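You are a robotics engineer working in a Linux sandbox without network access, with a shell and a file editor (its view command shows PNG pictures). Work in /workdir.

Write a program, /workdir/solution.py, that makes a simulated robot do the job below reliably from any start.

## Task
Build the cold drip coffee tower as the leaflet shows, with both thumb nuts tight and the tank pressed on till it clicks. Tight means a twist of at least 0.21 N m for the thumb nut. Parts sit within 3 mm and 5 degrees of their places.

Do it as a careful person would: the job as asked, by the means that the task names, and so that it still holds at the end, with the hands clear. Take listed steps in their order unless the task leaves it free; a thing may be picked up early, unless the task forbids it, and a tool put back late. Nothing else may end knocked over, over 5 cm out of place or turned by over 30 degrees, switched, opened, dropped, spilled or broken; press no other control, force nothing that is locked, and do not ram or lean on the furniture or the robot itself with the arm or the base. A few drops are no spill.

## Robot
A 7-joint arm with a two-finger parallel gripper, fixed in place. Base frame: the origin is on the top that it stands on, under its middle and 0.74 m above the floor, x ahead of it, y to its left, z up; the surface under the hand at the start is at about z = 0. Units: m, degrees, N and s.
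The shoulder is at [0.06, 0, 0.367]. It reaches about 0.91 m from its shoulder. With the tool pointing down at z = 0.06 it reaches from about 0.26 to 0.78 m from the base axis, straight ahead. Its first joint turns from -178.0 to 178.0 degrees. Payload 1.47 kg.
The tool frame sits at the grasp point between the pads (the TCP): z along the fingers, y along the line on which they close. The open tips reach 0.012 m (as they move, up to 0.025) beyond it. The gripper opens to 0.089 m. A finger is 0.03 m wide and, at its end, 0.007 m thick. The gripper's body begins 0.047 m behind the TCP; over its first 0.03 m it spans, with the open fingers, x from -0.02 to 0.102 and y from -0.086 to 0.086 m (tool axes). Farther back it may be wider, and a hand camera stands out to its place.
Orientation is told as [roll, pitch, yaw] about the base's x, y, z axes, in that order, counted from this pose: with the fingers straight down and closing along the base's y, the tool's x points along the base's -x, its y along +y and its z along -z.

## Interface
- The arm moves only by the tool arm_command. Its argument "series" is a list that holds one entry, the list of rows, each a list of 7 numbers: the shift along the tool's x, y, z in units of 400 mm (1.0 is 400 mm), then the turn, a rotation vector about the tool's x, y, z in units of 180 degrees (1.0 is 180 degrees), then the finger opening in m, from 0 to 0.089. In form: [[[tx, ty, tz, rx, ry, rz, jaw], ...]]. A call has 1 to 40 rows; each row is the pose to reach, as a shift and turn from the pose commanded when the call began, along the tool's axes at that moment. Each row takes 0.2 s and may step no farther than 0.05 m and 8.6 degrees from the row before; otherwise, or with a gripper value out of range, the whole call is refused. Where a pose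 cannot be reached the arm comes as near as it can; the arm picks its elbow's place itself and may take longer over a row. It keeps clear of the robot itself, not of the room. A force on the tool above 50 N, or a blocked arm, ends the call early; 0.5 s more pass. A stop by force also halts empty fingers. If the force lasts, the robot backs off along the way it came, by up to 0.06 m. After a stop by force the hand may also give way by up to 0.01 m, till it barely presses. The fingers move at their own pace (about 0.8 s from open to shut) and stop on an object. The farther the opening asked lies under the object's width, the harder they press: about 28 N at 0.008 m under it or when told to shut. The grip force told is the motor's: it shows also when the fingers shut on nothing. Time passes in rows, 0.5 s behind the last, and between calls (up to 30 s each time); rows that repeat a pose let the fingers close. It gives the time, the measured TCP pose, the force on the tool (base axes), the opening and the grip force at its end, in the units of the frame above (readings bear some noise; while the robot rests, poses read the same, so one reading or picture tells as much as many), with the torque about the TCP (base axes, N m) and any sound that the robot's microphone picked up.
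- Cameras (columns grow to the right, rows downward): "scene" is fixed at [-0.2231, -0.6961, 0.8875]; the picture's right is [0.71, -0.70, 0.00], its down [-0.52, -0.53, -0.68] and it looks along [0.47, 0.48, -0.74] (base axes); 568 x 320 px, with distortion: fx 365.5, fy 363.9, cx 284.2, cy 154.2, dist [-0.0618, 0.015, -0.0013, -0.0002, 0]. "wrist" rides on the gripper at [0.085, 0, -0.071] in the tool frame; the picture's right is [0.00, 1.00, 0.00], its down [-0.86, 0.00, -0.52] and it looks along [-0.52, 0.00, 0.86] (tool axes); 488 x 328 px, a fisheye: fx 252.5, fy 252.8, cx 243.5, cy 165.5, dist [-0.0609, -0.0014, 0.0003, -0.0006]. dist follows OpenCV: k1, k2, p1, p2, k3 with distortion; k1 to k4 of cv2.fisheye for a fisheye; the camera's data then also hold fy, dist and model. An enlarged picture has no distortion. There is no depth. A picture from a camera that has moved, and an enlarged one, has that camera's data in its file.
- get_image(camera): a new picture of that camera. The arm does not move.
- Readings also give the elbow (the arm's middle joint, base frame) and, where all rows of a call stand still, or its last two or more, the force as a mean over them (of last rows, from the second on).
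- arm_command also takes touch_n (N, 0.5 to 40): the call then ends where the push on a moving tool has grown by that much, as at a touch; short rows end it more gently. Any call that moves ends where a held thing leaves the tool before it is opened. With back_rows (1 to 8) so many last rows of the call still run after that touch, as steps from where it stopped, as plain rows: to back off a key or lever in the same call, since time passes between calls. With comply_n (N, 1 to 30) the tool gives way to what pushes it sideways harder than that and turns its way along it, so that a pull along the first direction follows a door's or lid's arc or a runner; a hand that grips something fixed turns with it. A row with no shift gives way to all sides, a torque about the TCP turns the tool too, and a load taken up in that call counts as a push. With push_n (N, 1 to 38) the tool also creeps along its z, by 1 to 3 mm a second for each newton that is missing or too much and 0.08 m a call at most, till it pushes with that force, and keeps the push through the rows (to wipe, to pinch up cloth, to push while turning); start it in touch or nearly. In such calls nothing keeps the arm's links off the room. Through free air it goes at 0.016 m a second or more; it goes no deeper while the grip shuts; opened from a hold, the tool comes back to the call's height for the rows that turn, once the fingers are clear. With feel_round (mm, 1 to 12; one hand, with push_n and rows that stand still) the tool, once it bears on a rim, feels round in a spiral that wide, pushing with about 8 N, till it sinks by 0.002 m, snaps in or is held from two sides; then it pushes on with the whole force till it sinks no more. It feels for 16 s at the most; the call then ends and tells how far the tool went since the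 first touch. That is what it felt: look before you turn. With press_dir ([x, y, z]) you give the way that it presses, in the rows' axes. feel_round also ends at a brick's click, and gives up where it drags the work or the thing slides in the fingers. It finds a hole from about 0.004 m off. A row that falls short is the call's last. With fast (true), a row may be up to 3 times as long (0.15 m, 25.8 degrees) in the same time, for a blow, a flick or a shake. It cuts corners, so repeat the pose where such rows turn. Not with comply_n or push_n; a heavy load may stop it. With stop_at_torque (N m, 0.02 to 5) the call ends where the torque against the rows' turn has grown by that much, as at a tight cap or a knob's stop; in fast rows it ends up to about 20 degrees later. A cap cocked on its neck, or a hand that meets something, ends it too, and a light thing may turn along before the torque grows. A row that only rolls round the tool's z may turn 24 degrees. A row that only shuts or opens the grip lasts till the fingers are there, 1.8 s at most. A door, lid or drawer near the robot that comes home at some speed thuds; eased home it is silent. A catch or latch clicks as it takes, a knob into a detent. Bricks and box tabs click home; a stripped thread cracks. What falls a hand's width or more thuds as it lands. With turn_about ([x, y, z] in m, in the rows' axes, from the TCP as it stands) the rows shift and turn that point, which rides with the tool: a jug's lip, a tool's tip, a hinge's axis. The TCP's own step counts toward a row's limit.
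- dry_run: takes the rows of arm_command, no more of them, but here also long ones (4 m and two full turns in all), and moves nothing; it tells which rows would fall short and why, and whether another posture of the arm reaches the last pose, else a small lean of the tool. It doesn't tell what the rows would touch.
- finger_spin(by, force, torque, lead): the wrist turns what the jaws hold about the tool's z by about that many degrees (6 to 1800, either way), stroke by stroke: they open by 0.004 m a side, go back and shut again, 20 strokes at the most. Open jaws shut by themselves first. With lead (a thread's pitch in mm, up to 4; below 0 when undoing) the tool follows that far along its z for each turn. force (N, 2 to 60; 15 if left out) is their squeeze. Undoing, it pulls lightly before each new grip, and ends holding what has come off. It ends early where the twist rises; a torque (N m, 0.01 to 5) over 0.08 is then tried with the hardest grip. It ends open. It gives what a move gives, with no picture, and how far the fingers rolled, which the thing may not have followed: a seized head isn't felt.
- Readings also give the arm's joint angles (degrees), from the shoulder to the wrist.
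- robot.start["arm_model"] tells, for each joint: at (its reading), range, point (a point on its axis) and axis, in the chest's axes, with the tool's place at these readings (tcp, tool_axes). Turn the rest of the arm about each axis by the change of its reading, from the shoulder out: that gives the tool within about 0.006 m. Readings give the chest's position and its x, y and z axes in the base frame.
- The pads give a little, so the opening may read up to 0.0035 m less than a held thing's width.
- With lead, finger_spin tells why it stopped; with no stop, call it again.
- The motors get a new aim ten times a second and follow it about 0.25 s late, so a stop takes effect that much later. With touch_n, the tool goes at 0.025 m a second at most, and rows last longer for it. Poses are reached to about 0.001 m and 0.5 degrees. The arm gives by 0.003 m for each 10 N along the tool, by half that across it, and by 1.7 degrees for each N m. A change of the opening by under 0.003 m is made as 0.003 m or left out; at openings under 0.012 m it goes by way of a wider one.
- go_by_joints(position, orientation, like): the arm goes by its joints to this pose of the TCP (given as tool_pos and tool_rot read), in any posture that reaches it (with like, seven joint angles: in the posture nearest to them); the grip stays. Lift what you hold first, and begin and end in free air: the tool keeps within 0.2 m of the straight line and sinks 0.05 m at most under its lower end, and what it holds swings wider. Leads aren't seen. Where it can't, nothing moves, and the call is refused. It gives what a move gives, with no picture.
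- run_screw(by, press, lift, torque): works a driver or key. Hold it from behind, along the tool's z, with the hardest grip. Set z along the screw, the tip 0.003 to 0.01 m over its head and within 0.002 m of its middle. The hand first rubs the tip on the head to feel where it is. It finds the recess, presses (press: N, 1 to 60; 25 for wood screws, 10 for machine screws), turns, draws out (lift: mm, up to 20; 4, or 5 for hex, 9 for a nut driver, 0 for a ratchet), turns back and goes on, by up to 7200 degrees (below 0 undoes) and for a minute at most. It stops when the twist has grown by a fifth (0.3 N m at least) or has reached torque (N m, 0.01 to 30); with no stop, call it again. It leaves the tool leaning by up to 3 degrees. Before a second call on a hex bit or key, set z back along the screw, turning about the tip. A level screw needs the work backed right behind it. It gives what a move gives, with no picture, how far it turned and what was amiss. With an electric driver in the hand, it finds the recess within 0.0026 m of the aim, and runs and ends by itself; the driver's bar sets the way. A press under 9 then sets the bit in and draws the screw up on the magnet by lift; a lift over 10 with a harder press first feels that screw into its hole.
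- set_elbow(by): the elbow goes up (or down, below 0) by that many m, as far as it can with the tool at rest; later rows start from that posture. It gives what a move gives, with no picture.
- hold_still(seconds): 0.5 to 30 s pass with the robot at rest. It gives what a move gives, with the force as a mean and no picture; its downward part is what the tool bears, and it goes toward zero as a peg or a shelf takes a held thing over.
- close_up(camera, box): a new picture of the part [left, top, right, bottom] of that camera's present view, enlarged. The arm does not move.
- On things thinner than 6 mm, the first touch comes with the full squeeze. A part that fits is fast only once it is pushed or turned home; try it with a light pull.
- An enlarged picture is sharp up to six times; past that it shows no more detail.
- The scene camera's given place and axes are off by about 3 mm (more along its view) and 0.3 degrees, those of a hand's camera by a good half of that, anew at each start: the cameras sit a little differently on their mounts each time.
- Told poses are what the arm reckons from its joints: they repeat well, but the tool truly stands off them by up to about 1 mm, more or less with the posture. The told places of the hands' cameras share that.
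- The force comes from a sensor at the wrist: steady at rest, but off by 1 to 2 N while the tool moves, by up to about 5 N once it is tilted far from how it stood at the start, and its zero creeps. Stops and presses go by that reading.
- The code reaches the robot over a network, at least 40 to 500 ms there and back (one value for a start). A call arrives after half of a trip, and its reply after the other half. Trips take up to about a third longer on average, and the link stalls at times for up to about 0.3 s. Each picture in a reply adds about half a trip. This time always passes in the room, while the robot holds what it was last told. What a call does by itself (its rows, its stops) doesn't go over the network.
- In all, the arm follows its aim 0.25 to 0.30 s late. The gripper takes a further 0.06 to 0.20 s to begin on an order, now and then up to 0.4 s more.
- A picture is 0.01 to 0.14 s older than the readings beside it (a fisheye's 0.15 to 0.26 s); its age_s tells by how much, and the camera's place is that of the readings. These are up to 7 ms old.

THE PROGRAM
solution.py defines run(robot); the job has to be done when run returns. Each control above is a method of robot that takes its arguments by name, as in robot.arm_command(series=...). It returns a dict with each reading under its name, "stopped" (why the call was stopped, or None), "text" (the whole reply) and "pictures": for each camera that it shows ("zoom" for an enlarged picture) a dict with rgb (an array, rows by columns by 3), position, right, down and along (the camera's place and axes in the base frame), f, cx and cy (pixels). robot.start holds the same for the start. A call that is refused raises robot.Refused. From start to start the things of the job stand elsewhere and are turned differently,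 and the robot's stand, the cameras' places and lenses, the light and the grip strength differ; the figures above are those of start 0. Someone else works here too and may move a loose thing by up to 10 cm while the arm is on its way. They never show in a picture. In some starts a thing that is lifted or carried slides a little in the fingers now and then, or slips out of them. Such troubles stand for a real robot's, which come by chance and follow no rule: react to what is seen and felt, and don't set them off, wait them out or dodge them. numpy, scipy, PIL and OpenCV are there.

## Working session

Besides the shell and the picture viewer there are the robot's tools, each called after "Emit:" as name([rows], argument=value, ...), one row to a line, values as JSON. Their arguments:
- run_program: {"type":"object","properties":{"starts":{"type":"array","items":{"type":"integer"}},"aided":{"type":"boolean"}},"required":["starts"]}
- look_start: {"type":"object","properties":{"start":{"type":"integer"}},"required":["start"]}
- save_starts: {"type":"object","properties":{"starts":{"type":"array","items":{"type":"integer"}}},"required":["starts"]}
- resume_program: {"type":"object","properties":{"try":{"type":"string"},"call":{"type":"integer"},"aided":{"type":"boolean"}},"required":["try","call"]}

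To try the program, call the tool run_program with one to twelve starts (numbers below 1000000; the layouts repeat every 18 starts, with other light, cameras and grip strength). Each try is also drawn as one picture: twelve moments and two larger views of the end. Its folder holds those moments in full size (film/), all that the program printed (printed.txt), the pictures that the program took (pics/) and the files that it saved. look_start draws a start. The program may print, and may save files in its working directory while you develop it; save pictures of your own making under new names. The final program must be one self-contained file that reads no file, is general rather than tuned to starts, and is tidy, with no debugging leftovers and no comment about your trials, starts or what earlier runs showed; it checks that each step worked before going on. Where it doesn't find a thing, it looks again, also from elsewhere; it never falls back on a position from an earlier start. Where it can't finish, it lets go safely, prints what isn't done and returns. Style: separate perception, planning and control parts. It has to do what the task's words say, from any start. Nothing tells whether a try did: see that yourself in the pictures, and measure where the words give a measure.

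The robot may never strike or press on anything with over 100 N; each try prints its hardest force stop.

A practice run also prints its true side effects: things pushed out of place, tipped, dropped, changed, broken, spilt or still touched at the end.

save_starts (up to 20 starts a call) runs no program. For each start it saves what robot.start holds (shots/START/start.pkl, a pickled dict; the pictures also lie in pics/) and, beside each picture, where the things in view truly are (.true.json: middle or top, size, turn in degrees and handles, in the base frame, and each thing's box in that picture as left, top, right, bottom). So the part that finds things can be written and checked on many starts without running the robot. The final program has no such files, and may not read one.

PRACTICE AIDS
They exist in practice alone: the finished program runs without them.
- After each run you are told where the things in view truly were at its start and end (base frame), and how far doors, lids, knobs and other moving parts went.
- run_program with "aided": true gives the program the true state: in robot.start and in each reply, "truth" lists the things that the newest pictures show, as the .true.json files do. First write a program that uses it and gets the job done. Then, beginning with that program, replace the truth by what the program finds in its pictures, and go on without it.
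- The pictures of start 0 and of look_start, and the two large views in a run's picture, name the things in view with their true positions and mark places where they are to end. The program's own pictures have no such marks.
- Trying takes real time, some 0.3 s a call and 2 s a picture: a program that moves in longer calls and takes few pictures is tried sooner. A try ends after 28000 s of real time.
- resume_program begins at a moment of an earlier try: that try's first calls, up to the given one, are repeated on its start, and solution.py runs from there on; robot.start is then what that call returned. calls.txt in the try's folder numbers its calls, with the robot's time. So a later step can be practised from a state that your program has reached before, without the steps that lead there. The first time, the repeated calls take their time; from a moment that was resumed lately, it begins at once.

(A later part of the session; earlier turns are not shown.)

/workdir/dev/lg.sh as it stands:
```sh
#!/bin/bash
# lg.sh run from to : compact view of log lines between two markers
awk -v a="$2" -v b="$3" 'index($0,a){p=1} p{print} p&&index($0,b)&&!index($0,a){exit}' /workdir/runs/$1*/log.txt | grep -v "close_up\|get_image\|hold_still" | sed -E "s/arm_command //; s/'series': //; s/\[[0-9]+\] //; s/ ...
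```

Emit:
run_program(starts=[72,73,74,75,79,83,85,87,88,89], aided=true)

```text
start 72: the program ran to its end; ended at 1763 s after 822 calls; force stops 0; side effects: none; picture: runs/017_start72/film.png
truly, at the start (base frame, m): drip tower base middle [0.288, -0.136, 0.122], turned 6.0 degrees; long sleeve middle [0.433, 0.217, 0.063], turned -90.0 degrees; short sleeve middle [0.226, 0.234, 0.038], turned 131.0 degrees; rod collar middle [0.31, 0.28, 0.004], turned 12.0 degrees; long sleeve middle [0.433, 0.147, 0.063], turned -90.0 degrees; short sleeve middle [0.326, 0.072, 0.038], turned -84.0 degrees; rod collar middle [0.39, 0.209, 0.014], turned 26.0 degrees; wide hole shelf middle [0.174, 0.05, 0.025], turned -96.0 degrees; small hole shelf middle [0.261, 0.041, 0.025], turned -96.0 degrees; small carafe middle [0.261, -0.36, 0.037], turned 158.0 degrees; grounds cup middle [0.306, -0.65, 0.033], turned -175.0 degrees; stem filter middle [0.263, -0.515, 0.038], turned 104.0 degrees; drip valve middle [0.155, -0.29, 0.02], turned -180.0 degrees; tank lid middle [0.106, -0.38, 0.015], turned 102.0 degrees; thumb nut middle [0.523, 0.137, 0.008], turned -123.0 degrees; thumb nut middle [0.344, -0.026, 0.009], turned -122.0 degrees
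truly, at the end (base frame, m): drip tower base middle [0.288, -0.135, 0.122], turned 7.0 degrees; long sleeve middle [0.358, -0.128, 0.074], turned 179.0 degrees; short sleeve middle [0.358, -0.127, 0.174], turned 30.0 degrees; rod collar middle [0.219, -0.143, 0.226], turned -43.0 degrees; long sleeve middle [0.219, -0.143, 0.074], turned -95.0 degrees; short sleeve middle [0.218, -0.143, 0.174], turned -168.0 degrees; rod collar middle [0.358, -0.127, 0.226], turned -43.0 degrees; wide hole shelf middle [0.289, -0.135, 0.132], turned -174.0 degrees; small hole shelf middle [0.288, -0.135, 0.217], turned -174.0 degrees; small carafe middle [0.29, -0.136, 0.063], turned -166.0 degrees; grounds cup middle [0.289, -0.136, 0.142], turned -129.0 degrees; drip valve middle [0.289, -0.135, 0.222], turned -130.0 degrees; tank lid middle [0.289, -0.135, 0.321], turned 168.0 degrees; thumb nut middle [0.219, -0.143, 0.237], turned 141.0 degrees; thumb nut middle [0.358, -0.127, 0.237], turned 119.0 degrees; water tank middle [0.289, -0.135, 0.273], turned -24.0 degrees
The tower is built.

start 73: the program ran to its end; ended at 2147 s after 1188 calls; force stops 12, the hardest at 133 N; side effects: none; picture: runs/017_start73/film.png
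truly, at the start (base frame, m): drip tower base middle [0.268, -0.253, 0.122], turned -88.0 degrees; long sleeve middle [0.418, 0.098, 0.063], turned -90.0 degrees; short sleeve middle [0.497, 0.067, 0.038], turned -150.0 degrees; rod collar middle [0.384, 0.19, 0.004], turned 113.0 degrees; long sleeve middle [0.417, 0.028, 0.063], turned -90.0 degrees; short sleeve middle [0.403, -0.016, 0.048], turned -65.0 degrees; rod collar middle [0.546, -0.075, 0.004], turned -88.0 degrees; wide hole shelf middle [0.183, 0.011, 0.025], turned -97.0 degrees; small hole shelf middle [0.27, 0.0, 0.025], turned -97.0 degrees; small carafe middle [0.033, -0.344, 0.037], turned 152.0 degrees; grounds cup middle [0.405, -0.412, 0.033], turned 94.0 degrees; stem filter middle [0.216, -0.513, 0.038], turned 172.0 degrees; drip valve middle [0.217, -0.619, 0.02], turned 151.0 degrees; tank lid middle [0.278, -0.716, 0.015], turned -158.0 degrees; thumb nut middle [0.418, -0.319, 0.008], turned -134.0 degrees; thumb nut middle [0.37, 0.102, 0.018], turned 132.0 degrees
truly, at the end (base frame, m): drip tower base middle [0.381, -0.363, 0.122], turned 176.0 degrees; long sleeve middle [0.451, -0.369, 0.074], turned 94.0 degrees; short sleeve middle [0.451, -0.369, 0.174], turned 43.0 degrees; long sleeve middle [0.311, -0.359, 0.074], turned 169.0 degrees; rod collar middle [0.452, -0.368, 0.226], turned 49.0 degrees; wide hole shelf middle [0.381, -0.363, 0.132], turned -4.0 degrees; small hole shelf middle [0.381, -0.364, 0.217], turned -4.0 degrees; small carafe middle [0.381, -0.363, 0.059], turned 86.0 degrees; grounds cup middle [0.381, -0.363, 0.142], turned -46.0 degrees; drip valve middle [0.324, -0.717, 0.017], turned 139.0 degrees; tank lid middle [0.321, -0.54, 0.015],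 turned 47.0 degrees; thumb nut middle [0.451, -0.368, 0.237], turned 101.0 degrees; water tank middle [0.365, -0.694, 0.036], turned -56.0 degrees; leaflet middle [0.587, -0.326, 0.133], turned -90.0 degrees
Trying again: the grounds cup is not where it was.
Trying again: the arm was stopped: the held thing left the tool; the commanded pose is now the measured one.
Trying again: the lid is not where it was.
Trying again: the lid is not on its seat.
Trying again: the tank is not where it was.
Trying again: the tank is not where it was.
Trying again: the tank is not where it was.
Trying again: the tank is not where it was.
Trying again: the tank is not where it was.
Trying again: the tank is not where it was.
Trying again: the tank is not where it was.
Stopped: the lid could not be built in. Not built in: lid.

start 74: the program ran to its end; ended at 689 s after 417 calls; force stops 0; side effects: none; picture: runs/017_start74/film.png
truly, at the start (base frame, m): drip tower base middle [0.276, -0.115, 0.122], turned -128.0 degrees; long sleeve middle [0.672, 0.059, 0.063], turned -135.0 degrees; short sleeve middle [0.601, 0.059, 0.048], turned 78.0 degrees; rod collar middle [0.559, 0.125, 0.004], turned -97.0 degrees; long sleeve middle [0.622, 0.01, 0.063], turned -135.0 degrees; short sleeve middle [0.589, -0.123, 0.01], turned -136.0 degrees; rod collar middle [0.496, 0.268, 0.004], turned -65.0 degrees; wide hole shelf middle [0.332, 0.139, 0.025], turned -115.0 degrees; small hole shelf middle [0.412, 0.102, 0.025], turned -115.0 degrees; small carafe middle [0.15, -0.502, 0.037], turned 49.0 degrees; grounds cup middle [0.395, -0.182, 0.033], turned 84.0 degrees; drip valve middle [0.059, -0.269, 0.02], turned 91.0 degrees; tank lid middle [0.083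, -0.36, 0.015], turned 75.0 degrees; thumb nut middle [0.718, -0.085, 0.008], turned -27.0 degrees; thumb nut middle [0.654, 0.167, 0.008], turned 171.0 degrees; water tank middle [0.181, -0.278, 0.028], turned 43.0 degrees
truly, at the end (base frame, m): drip tower base middle [0.276, -0.115, 0.122], turned -128.0 degrees; long sleeve middle [0.32, -0.061, 0.074], turned -60.0 degrees; short sleeve middle [0.232, -0.17, 0.174], turned -3.0 degrees; rod collar middle [0.559, 0.125, 0.004], turned -97.0 degrees; long sleeve middle [0.233, -0.171, 0.074], turned -105.0 degrees; short sleeve middle [0.589, -0.123, 0.01], turned -136.0 degrees; rod collar middle [0.496, 0.268, 0.004], turned -65.0 degrees; wide hole shelf middle [0.276, -0.116, 0.132], turned -128.0 degrees; small hole shelf middle [0.412, 0.102, 0.025], turned -115.0 degrees; small carafe middle [0.277, -0.115, 0.059], turned 146.0 degrees; grounds cup middle [0.277, -0.117, 0.142], turned 121.0 degrees; stem filter middle [0.276, -0.117, 0.151], turned -144.0 degrees; drip valve middle [0.059, -0.269, 0.02], turned 91.0 degrees; tank lid middle [0.083, -0.36, 0.015], turned 75.0 degrees; thumb nut middle [0.718, -0.085, 0.008], turned -27.0 degrees; thumb nut middle [0.654, 0.167, 0.008], turned 171.0 degrees
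Trying again: the hand cannot get at the short sleeve.
Trying again: the hand cannot get at the short sleeve.
Trying again: the hand cannot get at the short sleeve.
Trying again: the hand cannot get at the short sleeve.
Trying again: the hand cannot get at the short sleeve.
Trying again: the hand cannot get at the short sleeve.
Trying again: the hand cannot get at the short sleeve.
Trying again: the hand cannot get at the short sleeve.
Trying again: the hand cannot get at the short sleeve.
Trying again: the hand cannot get at the short sleeve.
Stopped: the short sleeve could not be built in. Not built in: short sleeve, small-hole shelf, collar, collar, thumb nut, thumb nut, drip valve, tank, lid.

start 75: the program ran to its end; ended at 1583 s after 837 calls; force stops 0; side effects: none; picture: runs/017_start75/film.png
truly, at the start (base frame, m): drip tower base middle [0.298, -0.111, 0.122], turned -84.0 degrees; long sleeve middle [0.433, 0.317, 0.063], turned -90.0 degrees; short sleeve middle [0.455, 0.062, 0.038], turned -85.0 degrees; rod collar middle [0.514, 0.179, 0.004], turned 65.0 degrees; long sleeve middle [0.433, 0.247, 0.063], turned -90.0 degrees; short sleeve middle [0.266, 0.344, 0.038], turned 34.0 degrees; rod collar middle [0.31, 0.211, 0.004], turned 65.0 degrees; wide hole shelf middle [0.158, 0.182, 0.025], turned -92.0 degrees; small hole shelf middle [0.246, 0.178, 0.025], turned -92.0 degrees; small carafe middle [0.176, -0.195, 0.037], turned 19.0 degrees; grounds cup middle [0.007, -0.384, 0.033], turned -12.0 degrees; stem filter middle [0.082, -0.297, 0.038], turned -139.0 degrees; drip valve middle [0.42, -0.108, 0.02], turned -25.0 degrees; tank lid middle [0.381, -0.375, 0.015], turned 138.0 degrees; thumb nut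 middle [0.404, 0.023, 0.008], turned -85.0 degrees; thumb nut middle [0.131, 0.309, 0.008], turned -8.0 degrees
truly, at the end (base frame, m): drip tower base middle [0.295, -0.119, 0.122], turned -93.0 degrees; long sleeve middle [0.299, -0.049, 0.074], turned -131.0 degrees; short sleeve middle [0.29, -0.188, 0.174], turned -132.0 degrees; long sleeve middle [0.29, -0.189, 0.074], turned -115.0 degrees; short sleeve middle [0.299, -0.049, 0.174], turned -26.0 degrees; rod collar middle [0.3, -0.049, 0.226], turned 30.0 degrees; wide hole shelf middle [0.295, -0.119, 0.132], turned 86.0 degrees; small hole shelf middle [0.295, -0.119, 0.217], turned 86.0 degrees; small carafe middle [0.296, -0.12, 0.059], turned 14.0 degrees; grounds cup middle [0.296, -0.12, 0.142], turned 29.0 degrees; tank lid middle [0.295, -0.12, 0.321], turned 157.0 degrees; thumb nut middle [0.291, -0.188, 0.237], turned -167.0 degrees; thumb nut middle [0.299, -0.049, 0.237], turned -149.0 degrees; water tank middle [0.295, -0.118, 0.273], turned -35.0 degrees; leaflet middle [0.584, -0.108, 0.133], turned -90.0 degrees
Trying again: the long sleeve is not on its seat.
Trying again: the thumb nut is not on its seat.
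The tower is built.

start 79: the program ran to its end; ended at 1632 s after 920 calls; force stops 0; side effects: none; picture: runs/017_start79/film.png
truly, at the start (base frame, m): drip tower base middle [0.413, -0.117, 0.122], turned 24.0 degrees; long sleeve middle [0.742, 0.13, 0.063], turned -135.0 degrees; short sleeve middle [0.684, -0.056, 0.038], turned 151.0 degrees; rod collar middle [0.55, 0.181, 0.004], turned -121.0 degrees; long sleeve middle [0.693, 0.081, 0.063], turned -135.0 degrees; short sleeve middle [0.542, 0.045, 0.048], turned 65.0 degrees; rod collar middle [0.844, 0.072, 0.004], turned 172.0 degrees; wide hole shelf middle [0.325, 0.185, 0.025], turned -119.0 degrees; small hole shelf middle [0.402, 0.142, 0.025], turned -119.0 degrees; small carafe middle [0.067, -0.192, 0.037], turned 155.0 degrees; grounds cup middle [0.224, 0.004, 0.033], turned 143.0 degrees; stem filter middle [0.169, 0.107, 0.038], turned -57.0 degrees; drip valve middle [0.001, -0.281, 0.02], turned -179.0 degrees; tank lid middle [0.187, -0.263, 0.015], turned -165.0 degrees; thumb nut middle [0.721, -0.016, 0.008], turned 154.0 degrees; thumb nut middle [0.672, 0.139, 0.018], turned -14.0 degrees
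truly, at the end (base frame, m): drip tower base middle [0.461, -0.134, 0.122], turned 30.0 degrees; long sleeve middle [0.522, -0.099, 0.075], turned 158.0 degrees; short sleeve middle [0.4, -0.169, 0.174], turned 67.0 degrees; rod collar middle [0.401, -0.169, 0.226], turned -136.0 degrees; long sleeve middle [0.401, -0.169, 0.074], turned -111.0 degrees; short sleeve middle [0.521, -0.099, 0.175], turned 37.0 degrees; wide hole shelf middle [0.461, -0.134, 0.132], turned 30.0 degrees; small hole shelf middle [0.461, -0.134, 0.217], turned -150.0 degrees; small carafe middle [0.461, -0.134, 0.059], turned -110.0 degrees; grounds cup middle [0.461, -0.134, 0.142], turned 179.0 degrees; drip valve middle [0.461, -0.135, 0.222], turned -82.0 degrees; tank lid middle [0.462, -0.135, 0.321], turned -117.0 degrees; thumb nut middle [0.4, -0.169, 0.237], turned 104.0 degrees; thumb nut middle [0.521, -0.099, 0.24], turned 143.0 degrees; water tank middle [0.461, -0.135, 0.273], turned -150.0 degrees; leaflet middle [0.545, -0.293, 0.133], turned -137.0 degrees
Trying again: the thumb nut slipped out of the fingers.
Trying again: the thumb nut does not get tight.
Trying again: the arm was stopped: stopped in row 3: the held thing left the tool; the commanded pose is now the measured one.
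The tower is built.

start 83: the program ran to its end; ended at 298 s after 183 calls; force stops 0; side effects: none; picture: runs/017_start83/film.png
truly, at the start (base frame, m): drip tower base middle [0.14, -0.231, 0.122], turned 138.0 degrees; long sleeve middle [0.601, -0.011, 0.063], turned -135.0 degrees; short sleeve middle [0.324, -0.112, 0.038], turned -26.0 degrees; rod collar middle [0.64, -0.17, 0.004], turned -167.0 degrees; long sleeve middle [0.552, -0.061, 0.063], turned -135.0 degrees; short sleeve middle [0.542, 0.12, 0.038], turned 90.0 degrees; rod collar middle [0.483, 0.131, 0.004], turned 48.0 degrees; wide hole shelf middle [0.327, 0.118, 0.025], turned -163.0 degrees; small hole shelf middle [0.352, 0.034, 0.025], turned -163.0 degrees; small carafe middle [0.15, -0.607, 0.037], turned 70.0 degrees; grounds cup middle [-0.124, -0.525, 0.033], turned 38.0 degrees; stem filter middle [-0.017, -0.361, 0.038], turned -56.0 degrees; drip valve middle [0.098, -0.405, 0.02], turned 138.0 degrees; tank lid middle [0.0, -0.537, 0.015], turned 121.0 degrees; thumb nut middle [0.559, -0.149, 0.008], turned -73.0 degrees; thumb nut middle [0.491, -0.134, 0.018], turned 87.0 degrees
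truly, at the end (base frame, m): drip tower base middle [0.141, -0.231, 0.122], turned 137.0 degrees; long sleeve middle [0.09, -0.184, 0.075], turned -164.0 degrees; short sleeve middle [0.324, -0.112, 0.038], turned -26.0 degrees; long sleeve middle [0.193, -0.279, 0.075], turned -139.0 degrees; short sleeve middle [0.542, 0.12, 0.038], turned 90.0 degrees; rod collar middle [0.483, 0.131, 0.004], turned 48.0 degrees; wide hole shelf middle [0.327, 0.118, 0.025], turned -163.0 degrees; small hole shelf middle [0.352, 0.034, 0.025], turned -163.0 degrees; small carafe middle [0.15, -0.607, 0.037], turned 70.0 degrees; grounds cup middle [-0.124, -0.525, 0.033], turned 38.0 degrees; stem filter middle [-0.017, -0.361, 0.038], turned -56.0 degrees; drip valve middle [0.098, -0.405, 0.02], turned 138.0 degrees; tank lid middle [0.0, -0.537, 0.015], turned 121.0 degrees; thumb nut middle [0.559, -0.149, 0.008], turned -73.0 degrees; thumb nut middle [0.491, -0.135, 0.018], turned 87.0 degrees; water tank middle [-0.234, -0.334, 0.028], turned 155.0 degrees
Trying again: the hand cannot bring the carafe to its place.
Trying again: the hand cannot bring the carafe to its place.
Trying again: the hand cannot bring the carafe to its place.
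Trying again: the hand cannot bring the carafe to its place.
Trying again: the hand cannot bring the carafe to its place.
Trying again: the hand cannot bring the carafe to its place.
Trying again: the hand cannot bring the carafe to its place.
Trying again: the hand cannot bring the carafe to its place.
Trying again: the hand cannot bring the carafe to its place.
Trying again: the hand cannot bring the carafe to its place.
Stopped: the carafe could not be built in. Not built in: carafe, wide-hole shelf, grounds cup, stem filter, short sleeve, short sleeve, small-hole shelf, collar, collar, thumb nut, thumb nut, drip valve, tank, lid.

start 85: the program ran to its end; ended at 2971 s after 1746 calls; force stops 0; side effects: none; picture: runs/017_start85/film.png
truly, at the start (base frame, m): drip tower base middle [0.26, -0.065, 0.122], turned -101.0 degrees; long sleeve middle [0.433, 0.317, 0.063], turned -90.0 degrees; rod collar middle [0.189, 0.304, 0.004], turned -157.0 degrees; long sleeve middle [0.433, 0.247, 0.063], turned -90.0 degrees; short sleeve middle [0.414, 0.382, 0.038], turned 12.0 degrees; rod collar middle [0.551, 0.175, 0.004], turned 65.0 degrees; wide hole shelf middle [0.164, 0.168, 0.025], turned -86.0 degrees; small hole shelf middle [0.252, 0.175, 0.025], turned -86.0 degrees; small carafe middle [0.381, -0.12, 0.037], turned 85.0 degrees; grounds cup middle [0.216, -0.331, 0.033], turned 170.0 degrees; stem filter middle [0.447, -0.367, 0.038], turned -66.0 degrees; drip valve middle [0.062, -0.357, 0.02], turned 34.0 degrees; tank lid middle [0.394, -0.275, 0.015], turned -46.0 degrees; thumb nut middle [0.375, -0.038, 0.008], turned 148.0 degrees; thumb nut middle [0.442, 0.007, 0.008], turned -119.0 degrees; water tank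 middle [0.295, -0.485, 0.028], turned -53.0 degrees
truly, at the end (base frame, m): drip tower base middle [0.257, -0.065, 0.122], turned -103.0 degrees; long sleeve middle [0.273, 0.004, 0.074], turned -118.0 degrees; short sleeve middle [0.273, 0.003, 0.174], turned -128.0 degrees; rod collar middle [0.274, 0.003, 0.226], turned 144.0 degrees; long sleeve middle [0.242, -0.134, 0.074], turned -110.0 degrees; short sleeve middle [0.242, -0.133, 0.174], turned -34.0 degrees; wide hole shelf middle [0.257, -0.065, 0.132], turned -103.0 degrees; small hole shelf middle [0.258, -0.064, 0.217], turned 77.0 degrees; small carafe middle [0.256, -0.066, 0.059], turned 28.0 degrees; grounds cup middle [0.257, -0.065, 0.142], turned -174.0 degrees; drip valve middle [0.414, -0.231, 0.016], turned 156.0 degrees; tank lid middle [0.266, -0.069, 0.236], turned 43.0 degrees; thumb nut middle [0.273, 0.003, 0.237], turned 101.0 degrees; thumb nut middle [0.242, -0.133, 0.237], turned 120.0 degrees; water tank middle [0.437, -0.19, 0.036], turned -179.0 degrees; parts board middle [0.4, 0.212, 0.013], turned -90.0 degrees
Trying again: the thumb nut is not on its seat.
Trying again: the hand met something on its way to the lid.
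Trying again: the lid is not on its seat.
Trying again: the lid is not to be found.
Trying again: the lid is not to be found.
Trying again: the lid is not to be found.
Trying again: the lid is not to be found.
Trying again: the lid is not to be found.
Trying again: the lid is not to be found.
Trying again: the lid is not to be found.
Trying again: the lid is not to be found.
Stopped: the lid could not be built in. Not built in: lid.

start 87: the program ran to its end; ended at 723 s after 531 calls; force stops 0; side effects: none; picture: runs/017_start87/film.png
truly, at the start (base frame, m): drip tower base middle [0.278, -0.089, 0.122], turned -99.0 degrees; long sleeve middle [0.433, 0.317, 0.063], turned -90.0 degrees; short sleeve middle [0.444, 0.066, 0.038], turned 96.0 degrees; rod collar middle [0.233, 0.377, 0.004], turned -32.0 degrees; long sleeve middle [0.433, 0.247, 0.063], turned -90.0 degrees; short sleeve middle [0.214, 0.328, 0.038], turned -22.0 degrees; rod collar middle [0.424, -0.104, 0.004], turned -129.0 degrees; wide hole shelf middle [0.18, 0.141, 0.025], turned -84.0 degrees; small hole shelf middle [0.268, 0.151, 0.025], turned -84.0 degrees; small carafe middle [0.428, -0.426, 0.037], turned -74.0 degrees; grounds cup middle [0.133, -0.486, 0.033], turned -93.0 degrees; stem filter middle [0.139, -0.271, 0.038], turned 56.0 degrees; drip valve middle [0.309, -0.384, 0.02], turned -104.0 degrees; tank lid middle [0.224, -0.425, 0.015], turned -140.0 degrees; thumb nut middle [0.356, 0.064, 0.008], turned -165.0 degrees; thumb nut middle [0.365, 0.253, 0.018], turned 170.0 degrees
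truly, at the end (base frame, m): drip tower base middle [0.278, -0.089, 0.122], turned -99.0 degrees; long sleeve middle [0.288, -0.02, 0.074], turned -113.0 degrees; short sleeve middle [0.267, -0.159, 0.174], turned 58.0 degrees; rod collar middle [0.285, 0.345, 0.004], turned -36.0 degrees; long sleeve middle [0.267, -0.159, 0.074], turned -76.0 degrees; short sleeve middle [0.289, -0.02, 0.174], turned -89.0 degrees; rod collar middle [0.267, -0.157, 0.226], turned -113.0 degrees; wide hole shelf middle [0.278, -0.09, 0.132], turned -99.0 degrees; small hole shelf middle [0.278, -0.089, 0.217], turned 81.0 degrees; small carafe middle [0.278, -0.09, 0.059], turned -97.0 degrees; grounds cup middle [0.279, -0.091, 0.142], turned -71.0 degrees; drip valve middle [0.309, -0.384, 0.02], turned -104.0 degrees; tank lid middle [0.224, -0.425, 0.015], turned -140.0 degrees; thumb nut middle [0.356, 0.064, 0.008], turned -165.0 degrees; thumb nut middle [0.241, 0.381, 0.008], turned -171.0 degrees; water tank middle [0.313, -0.277, 0.028], turned -137.0 degrees
Trying again: the fingers did not close on the collar.
Trying again: the hand cannot get at the collar.
Trying again: the hand cannot get at the collar.
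Trying again: the hand cannot get at the collar.
Trying again: the hand cannot get at the collar.
Trying again: the hand cannot get at the collar.
Trying again: the hand cannot get at the collar.
Trying again: the hand cannot get at the collar.
Trying again: the hand cannot get at the collar.
Stopped: the collar could not be built in. Not built in: collar, thumb nut, thumb nut, drip valve, tank, lid.

start 88: the program ran to its end; ended at 54 s after 12 calls; force stops 0; side effects: none; picture: runs/017_start88/film.png
truly, at the start (base frame, m): drip tower base middle [0.343, 0.17, 0.122], turned 5.0 degrees; long sleeve middle [0.427, 0.589, 0.063], turned -92.0 degrees; short sleeve middle [0.286, 0.386, 0.01], turned 84.0 degrees; rod collar middle [0.492, 0.647, 0.004], turned 143.0 degrees; long sleeve middle [0.425, 0.519, 0.063], turned -92.0 degrees; short sleeve middle [0.467, 0.463, 0.038], turned -120.0 degrees; rod collar middle [0.199, 0.498, 0.004], turned 155.0 degrees; wide hole shelf middle [0.077, 0.364, 0.025], turned -113.0 degrees; small hole shelf middle [0.158, 0.33, 0.025], turned -113.0 degrees; small carafe middle [0.187, 0.103, 0.037], turned 22.0 degrees; grounds cup middle [0.389, 0.046, 0.033], turned -160.0 degrees; stem filter middle [0.2, -0.237, 0.038], turned -117.0 degrees; drip valve middle [0.416, 0.315, 0.02], turned 102.0 degrees; tank lid middle [0.419, -0.195, 0.015], turned 61.0 degrees; thumb nut middle [0.332, 0.596, 0.013], turned -71.0 degrees; thumb nut middle [0.518, 0.482, 0.008], turned 96.0 degrees
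truly, at the end (base frame, m): drip tower base middle [0.343, 0.17, 0.122], turned 5.0 degrees; long sleeve middle [0.427, 0.589, 0.063], turned -92.0 degrees; short sleeve middle [0.286, 0.386, 0.01], turned 84.0 degrees; rod collar middle [0.492, 0.647, 0.004], turned 143.0 degrees; long sleeve middle [0.425, 0.519, 0.063], turned -92.0 degrees; short sleeve middle [0.467, 0.463, 0.038], turned -120.0 degrees; rod collar middle [0.199, 0.498, 0.004], turned 155.0 degrees; wide hole shelf middle [0.077, 0.364, 0.025], turned -113.0 degrees; small hole shelf middle [0.158, 0.33, 0.025], turned -113.0 degrees; small carafe middle [0.187, 0.103, 0.037], turned 22.0 degrees; grounds cup middle [0.389, 0.046, 0.033], turned -160.0 degrees; stem filter middle [0.2, -0.237, 0.038], turned -117.0 degrees; drip valve middle [0.416, 0.315, 0.02], turned 102.0 degrees; tank lid middle [0.419, -0.195, 0.015], turned 61.0 degrees; thumb nut middle [0.332, 0.596, 0.013], turned -71.0 degrees; thumb nut middle [0.518, 0.482, 0.008], turned 96.0 degrees
Stopped: the base or the leaflet is not to be seen. Not built in: long sleeve, long sleeve, carafe, wide-hole shelf, grounds cup, stem filter, short sleeve, short sleeve, small-hole shelf, collar, collar, thumb nut, thumb nut, drip valve, tank, lid.

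start 89: the program ran to its end; ended at 487 s after 242 calls; force stops 0; side effects: none; picture: runs/017_start89/film.png
truly, at the start (base frame, m): drip tower base middle [0.175, -0.183, 0.122], turned -104.0 degrees; long sleeve middle [0.566, -0.047, 0.063], turned -135.0 degrees; short sleeve middle [0.347, -0.072, 0.038], turned -161.0 degrees; rod collar middle [0.425, 0.157, 0.004], turned -32.0 degrees; long sleeve middle [0.516, -0.096, 0.063], turned -135.0 degrees; short sleeve middle [0.481, -0.214, 0.038], turned -12.0 degrees; rod collar middle [0.65, -0.147, 0.004], turned -156.0 degrees; wide hole shelf middle [0.28, 0.089, 0.025], turned -142.0 degrees; small hole shelf middle [0.334, 0.02, 0.025], turned -142.0 degrees; small carafe middle [0.246, -0.351, 0.037], turned -57.0 degrees; grounds cup middle [-0.083, -0.382, 0.033], turned -170.0 degrees; stem filter middle [0.03, -0.605, 0.038], turned -123.0 degrees; drip valve middle [0.057, -0.357, 0.02], turned -157.0 degrees; tank lid middle [0.033, -0.496, 0.015], turned 39.0 degrees; thumb nut middle [0.377, -0.156, 0.018], turned 116.0 degrees; thumb nut middle [0.306, -0.297, 0.008], turned 177.0 degrees
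truly, at the end (base frame, m): drip tower base middle [0.175, -0.183, 0.122], turned -104.0 degrees; long sleeve middle [0.193, -0.115, 0.075], turned 173.0 degrees; short sleeve middle [0.347, -0.072, 0.038], turned -161.0 degrees; rod collar middle [0.425, 0.157, 0.004], turned -32.0 degrees; long sleeve middle [0.159, -0.252, 0.075], turned -111.0 degrees; short sleeve middle [0.481, -0.214, 0.038], turned -12.0 degrees; rod collar middle [0.65, -0.147, 0.004], turned -156.0 degrees; wide hole shelf middle [0.28, 0.089, 0.025], turned -142.0 degrees; small hole shelf middle [0.334, 0.02, 0.025], turned -142.0 degrees; small carafe middle [0.246, -0.351, 0.037], turned -57.0 degrees; grounds cup middle [-0.083, -0.382, 0.033], turned -170.0 degrees; stem filter middle [0.03, -0.605, 0.038], turned -123.0 degrees; drip valve middle [0.057, -0.357, 0.02], turned -157.0 degrees; tank lid middle [0.033, -0.496, 0.015], turned 39.0 degrees; thumb nut middle [0.377, -0.156, 0.018], turned 116.0 degrees; thumb nut middle [0.306, -0.297, 0.008], turned 177.0 degrees
Trying again: the long sleeve does not go onto its seat.
Trying again: the hand cannot bring the carafe to its place.
Trying again: the hand cannot bring the carafe to its place.
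Trying again: the hand cannot bring the carafe to its place.
Trying again: the hand cannot bring the carafe to its place.
Trying again: the hand cannot bring the carafe to its place.
Trying again: the hand cannot bring the carafe to its place.
Trying again: the hand cannot bring the carafe to its place.
Trying again: the hand cannot bring the carafe to its place.
Trying again: the hand cannot bring the carafe to its place.
Trying again: the hand cannot bring the carafe to its place.
Stopped: the carafe could not be built in. Not built in: carafe, wide-hole shelf, grounds cup, stem filter, short sleeve, short sleeve, small-hole shelf, collar, collar, thumb nut, thumb nut, drip valve, tank, lid.
```

```bash
cd /workdir; grep -n "=== STEP\|RECOVER\|!!\|heard\|stopped" runs/017_start73/log.txt | grep -v "as much as was asked" | sed -E "s/\{.*\} //; s/\[[-0-9., ]*\] [0-9.]+ [-0-9.]+ \[[-0-9., ]*\]//" | cut -c1-290
```

```text
17:17 [19] go_by_joints 21.0 [0.5092, 0.2491, 0.3713] [0.0, 15.0, -150.1] [-0.1, -1.2, 0.6]  stops so far: 1, the hardest at 88 N | stopped: the force on the tool passed its limit at 88 N (the readings are from after the stop); the commanded pose is now the measured one
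18:# !! travel Trouble the arm was stopped: the force on the tool passed its limit at 88 N (the readings are from after the stop); the commanded pose is now the measured one
19:18 [20] go_by_joints 22.2 [0.5133, 0.2561, 0.3698] [-1.9, 17.5, -146.6] [0.0, 0.0, -0.3]  stops so far: 2, the hardest at 88 N | stopped: the force on the tool passed its limit at 68 N (the readings are from after the stop); the commanded pose is now the measured one
20:# !! travel Trouble the arm was stopped: the force on the tool passed its limit at 68 N (the readings are from after the stop); the commanded pose is now the measured one
21:19 [21] go_by_joints 23.6 [0.4999, 0.259, 0.3745] [-4.3, 16.6, -145.9] [-0.4, -1.1, -0.7]  stops so far: 3, the hardest at 88 N | stopped: the force on the tool passed its limit at 62 N (the readings are from after the stop); the commanded pose is now the measured one
22:# !! travel Trouble the arm was stopped: the force on the tool passed its limit at 62 N (the readings are from after the stop); the commanded pose is now the measured one
23:20 [22] go_by_joints 24.8 [0.4983, 0.2703, 0.3746] [-8.8, 19.1, -141.8] [0.9, -1.2, -0.6]  stops so far: 4, the hardest at 88 N | stopped: the force on the tool passed its limit at 87 N (the readings are from after the stop); the commanded pose is now the measured one
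24:# !! travel Trouble the arm was stopped: the force on the tool passed its limit at 87 N (the readings are from after the stop); the commanded pose is now the measured one
25:21 [23] go_by_joints 26.1 [0.5029, 0.2712, 0.3748] [-7.5, 19.4, -140.9] [-0.4, -1.8, 1.1]  stops so far: 5, the hardest at 88 N | stopped: the force on the tool passed its limit at 65 N (the readings are from after the stop); the commanded pose is now the measured one
26:# !! travel Trouble the arm was stopped: the force on the tool passed its limit at 65 N (the readings are from after the stop); the commanded pose is now the measured one
96:73 [210] go_by_joints 109.9 [0.4022, 0.2409, 0.3178] [0.0, -8.2, -145.5] [2.2, -5.1, 1.6]  stops so far: 6, the hardest at 133 N | stopped: the force on the tool passed its limit at 133 N (the readings are from after the stop); the commanded pose is now the measured one
97:# !! travel Trouble the arm was stopped: the force on the tool passed its limit at 133 N (the readings are from after the stop); the commanded pose is now the measured one
100:75 [229] go_by_joints 116.7 [0.6019, -0.0937, 0.382] [1.1, 6.9, 170.6] [0.4, 0.5, 0.4]  stops so far: 7, the hardest at 133 N | stopped: the force on the tool passed its limit at 81 N (the readings are from after the stop); the commanded pose is now the measured one
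101:# !! travel Trouble the arm was stopped: the force on the tool passed its limit at 81 N (the readings are from after the stop); the commanded pose is now the measured one
144:110 [324] go_by_joints 176.4 [0.4143, 0.2444, 0.3585] [1.5, 17.0, -60.9] [0.2, -0.2, 0.6]  stops so far: 8, the hardest at 133 N | stopped: the force on the tool passed its limit at 60 N (the readings are from after the stop); the commanded pose is now the measured one
145:# !! travel Trouble the arm was stopped: the force on the tool passed its limit at 60 N (the readings are from after the stop); the commanded pose is now the measured one
146:111 [326] go_by_joints 177.8 [0.4217, 0.2547, 0.3563] [3.7, 19.8, -53.1] [-0.3, 0.5, -0.2]  stops so far: 9, the hardest at 133 N | stopped: the force on the tool passed its limit at 74 N (the readings are from after the stop); the commanded pose is now the measured one
147:# !! travel Trouble the arm was stopped: the force on the tool passed its limit at 74 N (the readings are from after the stop); the commanded pose is now the measured one
148:112 [327] go_by_joints 179.5 [0.4081, 0.256, 0.3526] [1.7, 23.9, -59.6] [0.0, 0.1, -0.1]  stops so far: 10, the hardest at 133 N | stopped: the force on the tool passed its limit at 72 N (the readings are from after the stop); the commanded pose is now the measured one
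149:# !! travel Trouble the arm was stopped: the force on the tool passed its limit at 72 N (the readings are from after the stop); the commanded pose is now the measured one
150:113 [328] go_by_joints 181.0 [0.4079, 0.2619, 0.3493] [2.0, 26.2, -57.5] [0.4, 0.2, 0.4]  stops so far: 11, the hardest at 133 N | stopped: the force on the tool passed its limit at 63 N (the readings are from after the stop); the commanded pose is now the measured one
151:# !! travel Trouble the arm was stopped: the force on the tool passed its limit at 63 N (the readings are from after the stop); the commanded pose is now the measured one
152:114 [330] go_by_joints 182.4 [0.4093, 0.2785, 0.3507] [6.4, 30.4, -47.7] [-1.8, 1.7, -0.5]  stops so far: 12, the hardest at 133 N | stopped: the force on the tool passed its limit at 76 N (the readings are from after the stop); the commanded pose is now the measured one
153:# !! travel Trouble the arm was stopped: the force on the tool passed its limit at 76 N (the readings are from after the stop); the commanded pose is now the measured one
159:# === STEP 0 long sleeve call 117
213:# === STEP 1 long sleeve call 155
265:# === STEP 2 carafe call 191
316:# === STEP 3 wide-hole shelf call 227
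373:# === STEP 4 grounds cup call 269
386:# RECOVER Astray the grounds cup is not where it was
456:# === STEP 5 stem filter call 330
507:# === STEP 6 short sleeve call 366
561:# === STEP 7 short sleeve call 404
613:# === STEP 8 small-hole shelf call 440
668:# === STEP 9 collar call 480
723:# === STEP 10 collar call 519
768:551 [1045] arm_command 824.1 [0.2669, -0.183, 0.2512] [-0.2, -11.9, 167.2] [-1.2, 0.0, 1.1]  mean force: [-2.49, 0.76, 4.23] | the tool went since the first touch: [-0.0013, 0.0005, -0.0193] | stops so far: 12, the hardest at 133 N | stopped in row 6: it sank and bears again, or is hel
776:# === STEP 11 thumb nut call 556
857:623 [1710] finger_spin 1098.2 [0.2704, -0.3229, 0.2586] [-0.2, -0.1, 175.1] [-1.5, 0.4, 1.0]  mean force: [-1.69, 0.2, 1.06] | stops so far: 12, the hardest at 133 N | fingers rolled: 17.0 | strokes: 2 | stopped: the twist at the wrist rose to the torque asked for
864:# === STEP 12 thumb nut call 628
945:695 [2376] finger_spin 1412.8 [0.2647, -0.1823, 0.2586] [-0.1, 0.1, 179.0] [-1.7, 0.6, 0.9]  mean force: [-1.62, 0.77, 0.8] | stops so far: 12, the hardest at 133 N | fingers rolled: 51.0 | strokes: 2 | stopped: the twist at the wrist rose to the torque asked for
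952:# === STEP 13 drip valve call 700
1004:# === STEP 14 tank call 737
1085:794 [2602] arm_command 1561.8 [0.2692, -0.2536, 0.2932] [0.1, 0.2, 137.0] [-6.6, 7.4, 23.5]  mean force: [-6.51, 7.19, 21.87] | heard: snap | stops so far: 12, the hardest at 133 N
1092:# === STEP 15 lid call 799
1096:802 [2654] go_by_joints 1573.9 [0.3492, -0.5327, 0.3114] [-1.8, 0.8, 48.8] [-3.7, 0.5, -3.6]  heard: thud | stops so far: 12, the hardest at 133 N | stopped: the held thing left the tool; the commanded pose is now the measured one
1097:# !! travel Trouble the arm was stopped: the held thing left the tool; the commanded pose is now the measured one
1098:# RECOVER Trouble the arm was stopped: the held thing left the tool; the commanded pose is now the measured one
1105:# RECOVER Astray the lid is not where it was
1163:849 [2733] arm_command 1645.0 [0.2663, -0.2562, 0.3466] [-0.1, -21.9, 137.0] [-1.7, 1.4, 1.0]  mean force: [-1.62, 1.32, 0.8] | heard: thud | stops so far: 12, the hardest at 133 N
1169:# RECOVER Astray the lid is not on its seat
1240:# RECOVER TowerShifted the tank is not where it was
1299:# RECOVER TowerShifted the tank is not where it was
1358:# RECOVER TowerShifted the tank is not where it was
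1417:# RECOVER TowerShifted the tank is not where it was
1476:# RECOVER TowerShifted the tank is not where it was
1535:# RECOVER TowerShifted the tank is not where it was
1594:# !! do Trouble the lid could not be built in
```

View /workdir/runs/017_start73/film.png

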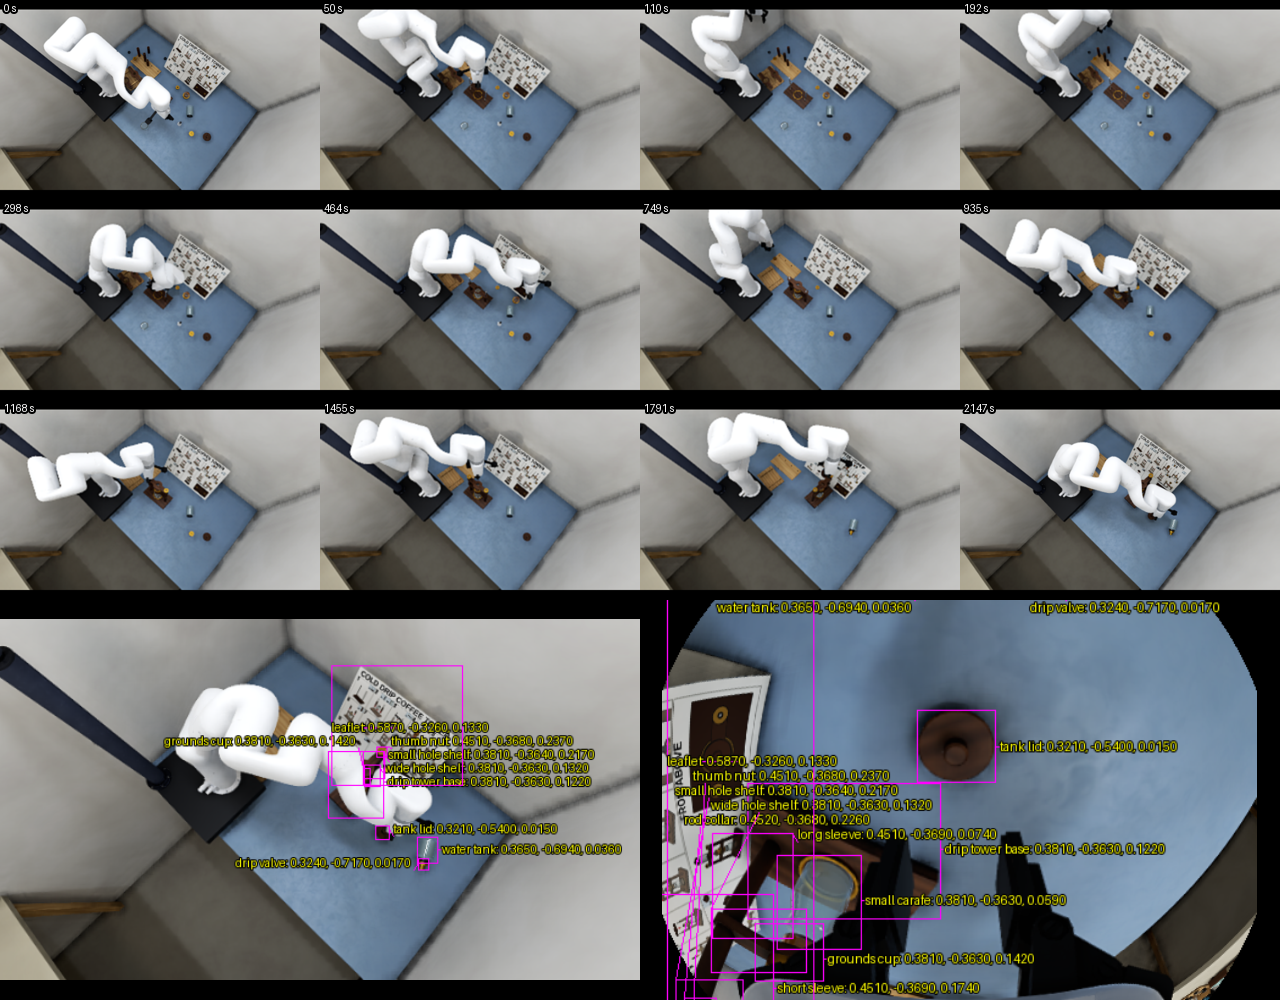

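```bash
cd /workdir && sed -n 1082,1098p runs/017_start73/log.txt | sed -E "s/arm_command //; s/'series': //; s/\[[0-9]+\] //; s/\.0([],])/\1/g; s/, /,/g; s/stops so far[^|]*//" | cut -c1-330; echo; dev/lg.sh 017_start85 "=== STEP 14" "=== STEP 15" 200 | tail -9;  grep -A8 "=== STEP 15" runs/017_start85/log.txt | sed -E "s/arm_command //; s/'series': //; s/\[[0-9]+\] //; s/\.0([],])/\1/g; s/, /,/g; s/stops so far[^|]*//" | cut -c1-330
```

```text
792 {'11 rows->[0,-0,16,0,0,0,44]','touch_n': 4} 1556.4 [0.2683,-0.2527,0.2947] [0.1,-0.3,136.9] [-1.6,1.2,0.6] [-0.18,-0.26,0.01] 0.0538 28.0 [-49.4,-25.8,-0.9,147.1,-0.6,59,-6.9] 
# insert True [0,-0.2,-0.1]
793 {'10 rows->[0,0,0,0,0,0,44]','push_n': 12,'press_dir': [0.002,-0.001,1]} 1559.1 [0.2689,-0.2529,0.2948] [0.1,-0.2,136.9] [-3.6,3.6,10.6] [-0.08,-0.24,0.01] 0.0538 27.5 [-49.4,-25.7,-1,147.1,-0.6,58.8,-6.9] mean force: [-3.59,3.73,10.35] | 
794 {'10 rows->[0,0,0,0,0,0,44]','push_n': 24,'press_dir': [0.003,-0.002,1]} 1561.8 [0.2692,-0.2536,0.2932] [0.1,0.2,137] [-6.6,7.4,23.5] [0.01,-0.15,0.04] 0.0538 27.8 [-49.3,-25.8,-1.1,147.5,-0.6,58.1,-7] mean force: [-6.51,7.19,21.87] | heard: snap | 
795 {'1 rows->[0,0,0,0,0,0,74]'} 1564.0 [0.269,-0.2534,0.2935] [0.1,0.3,137] [-1.8,1,0.6] [-0.17,-0.29,0.01] 0.0737 0.1 [-49.2,-26,-1.2,147.6,-0.6,58.1,-6.9] mean force: [-1.89,1.11,0.86] | 
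796 {'1 rows->[0.1,0,-25,0,0,0,74]'} 1564.9 [0.2681,-0.2522,0.3063] [0,-0.2,137] [-1.8,1.1,0.6] [-0.18,-0.29,0] 0.0737 0.1 [-49.1,-26.8,-1.2,145.9,-0.7,61,-6.9] 
797 hold_still {'seconds': 0.5} 1566.0 [0.268,-0.2522,0.3061] [0,-0.2,137] [-2,1.1,0.4] [-0.18,-0.33,0] 0.0737 0.1 [-49.1,-26.8,-1.2,145.9,-0.7,61,-6.9] mean force: [-1.79,1.18,0.51] | 
798 close_up {'camera': 'wrist','box': [135.916,94.513,342.79,328]} 
# d195 _verify w0.88 ev0.76 len0.78 d [0.2,-0,0] 0.0deg tank [269,-252.8,273.1] t0.0 y92.0 
799 {'1 rows->[0.1,0,-26.6,0,0,0,74]'} 1567.4 [0.2687,-0.253,0.3333] [0,-0.1,137] [-1.9,1.2,0.3] [-0.19,-0.31,0] 0.0737 0.1 [-48.9,-28.1,-1.3,142.3,-0.8,65.9,-6.8] 
# === STEP 15 lid call 799
# move 1.0s lid [277.3,-715.9,13.6] t0.0 y-0.0 hold 1 room 60.0 spot None
800 {'1 rows->[0,0,0,0,0,0,36]'} 1569.9 [0.2683,-0.2527,0.333] [0.1,-0.2,137] [-1.9,1.1,0.5] [-0.21,-0.3,0] 0.0538 28.2 [-48.9,-28.1,-1.3,142.4,-0.8,65.9,-6.8] mean force: [-1.86,1.2,0.59] | 
801 go_by_joints {'position': [0.353,-0.504,0.324],'orientation': [-3.233,2.141,57.631],'like': [-65.202,18.997,6.451,94.011,-2.855,63.275,64.366]} 1572.6 [0.3469,-0.5069,0.3276] [-1.8,2.4,58.4] [-9.3,3.1,6.7] [0.25,0.45,0.59] 0.055 28.0 [-65.4,19.7,6.5,92.1,-3.9,65.6,63.7] 
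802 go_by_joints {'position': [0.276,-0.715,0.16],'orientation': [-0.002,-12,-29.999],'like': [-81.504,66.094,14.202,45.622,-4.909,60.65,135.532]} 1573.9 [0.3492,-0.5327,0.3114] [-1.8,0.8,48.8] [-3.7,0.5,-3.6] [-0.1,-0.48,0.02] 0.0355 0.0 [-66.1,25.8,5.9,85.6,-3,66.8,71.5] heard: thud | | stopped: the held thing left the tool; t
# !! travel Trouble the arm was stopped: the held thing left the tool; the commanded pose is now the measured one
# RECOVER Trouble the arm was stopped: the held thing left the tool; the commanded pose is now the measured one

807 {'11 rows->[0.1,-0,16,0,0,0,44]','touch_n': 4} 1593.9 [0.2573,-0.0656,0.2941] [0.1,-0.2,166.7] [0.3,0,1.1] [-0.01,0.05,0] 0.0545 27.5 stopped in row 11: TOUCH
# insert True [0.8,-0.2,0.3]
808 {'10 rows->[0,0,0,0,0,0,44]','push_n': 12,'press_dir': [0.006,-0.001,1]} 1596.5 [0.2575,-0.0658,0.2939] [0,-0.1,166.6] [-1.5,1.4,11.4] [0.04,0.17,0] 0.0545 27.8 mean force: [-1.51,1.47,10.47]
809 {'10 rows->[0,0,0,0,0,0,44]','push_n': 24,'press_dir': [0.002,0,1]} 1599.2 [0.2581,-0.0662,0.2924] [-0.5,0.4,166.5] [-3.2,5.1,23.5] [0.2,0.06,-0.01] 0.0545 28.0 mean force: [-3.26,4.27,21.74] | he
810 {'1 rows->[0,0,0,0,0,0,74]'} 1601.4 [0.2577,-0.066,0.2926] [-0.5,0.4,166.5] [0.5,-0.2,0.9] [0.02,0.09,-0.01] 0.0737 0.0 mean force: [0.49,-0.12,1.01]
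811 {'1 rows->[0.2,-0.2,-25,0,0,0,74]'} 1602.2 [0.257,-0.0653,0.3064] [0,-0.3,166.5] [0.2,0,0.7] [-0.01,0.05,0] 0.0737 0.1 
# d193 _verify w0.82 ev0.77 len0.77 d [0.2,0.5,-0.6] 0.0deg tank [257.3,-64.5,271.7] t0.0 y76.8 
814 {'1 rows->[0.2,-0.2,-26.4,0,0,0,74]'} 1604.7 [0.2567,-0.0658,0.3331] [0,-0.3,166.5] [0.3,-0.4,0.8] [0.06,0.06,-0.02] 0.0737 0.1 
# === STEP 15 lid call 814
# === STEP 15 lid call 814
# move 0.1s lid [392.7,-273.5,14.3] t0.0 y-0.0 hold 0 room 60.0 spot None
815 {'1 rows->[0,0,0,0,0,0,36]'} 1606.2 [0.2568,-0.0658,0.333] [0.1,-0.3,166.5] [0.4,-0.3,0.9] [0.04,0.07,-0.01] 0.054 27.8 [19.2,-64.9,-26.2,156.9,-23.6,86.2,22.7] mean force: [0.39,-0.17,0.94]
816 go_by_joints {'position': [0.373,-0.105,0.42],'orientation': [0.091,-0.274,166.529],'like': [29.789,-37.472,-34.921,127.679,-20.473,85.115,16.236]} 1608.7 [0.3731,-0.1048,0.4205] [-0.1,-0.4,166.7] [0.2,-0.1,-1.2] [0,0.01,-0.01] 0.054 28.1 [29.8,-37.4,-35,127.5,-20.3,85.2,15.9] 
817 go_by_joints {'position': [0.427,-0.176,0.322],'orientation': [4.364,2.56,152.521],'like': [-4.815,-13.86,-17.5,132.153,-10.151,59.36,10.755]} 1610.3 [0.4265,-0.1766,0.3225] [4.5,2.6,152.4] [0.2,0,-0.9] [0.02,0.03,-0.02] 0.054 27.9 [-4.9,-13.9,-17.4,132.2,-10.4,59.3,11] 
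818 go_by_joints {'position': [0.393,-0.273,0.157],'orientation': [-0,0.001,135],'like': [-39.429,9.68,0,136.805,-0.001,33.519,5.61]} 1611.8 [0.3929,-0.2739,0.1573] [0.2,-0.1,135] [0.7,-0.3,-1.1] [0.02,0.08,-0.01] 0.054 27.4 [-37.7,9.8,-1.7,136.7,0.2,33.7,5.5] 
819 hold_still {'seconds': 0.5} 1612.9 [0.3929,-0.2738,0.1577] [0.1,-0.1,135] [0.5,-0.2,-1.2] [0.01,0.09,-0.01] 0.054 28.0 [-37.7,9.7,-1.6,136.7,0.4,33.7,5.3] mean force: [0.51,-0.16,-1.23]
820 close_up {'camera': 'wrist','box': [198.179,77.901,286.917,163.295]} 
# d194 _sight w1.14 ev0.80 len0.56 d [0.5,-0.4,0.4] 0.0deg lid [393.3,-273.9,14.7] t0.0 y135.0  TRUE [('tank lid',[0.394,-0.275,0.015],0)]
```

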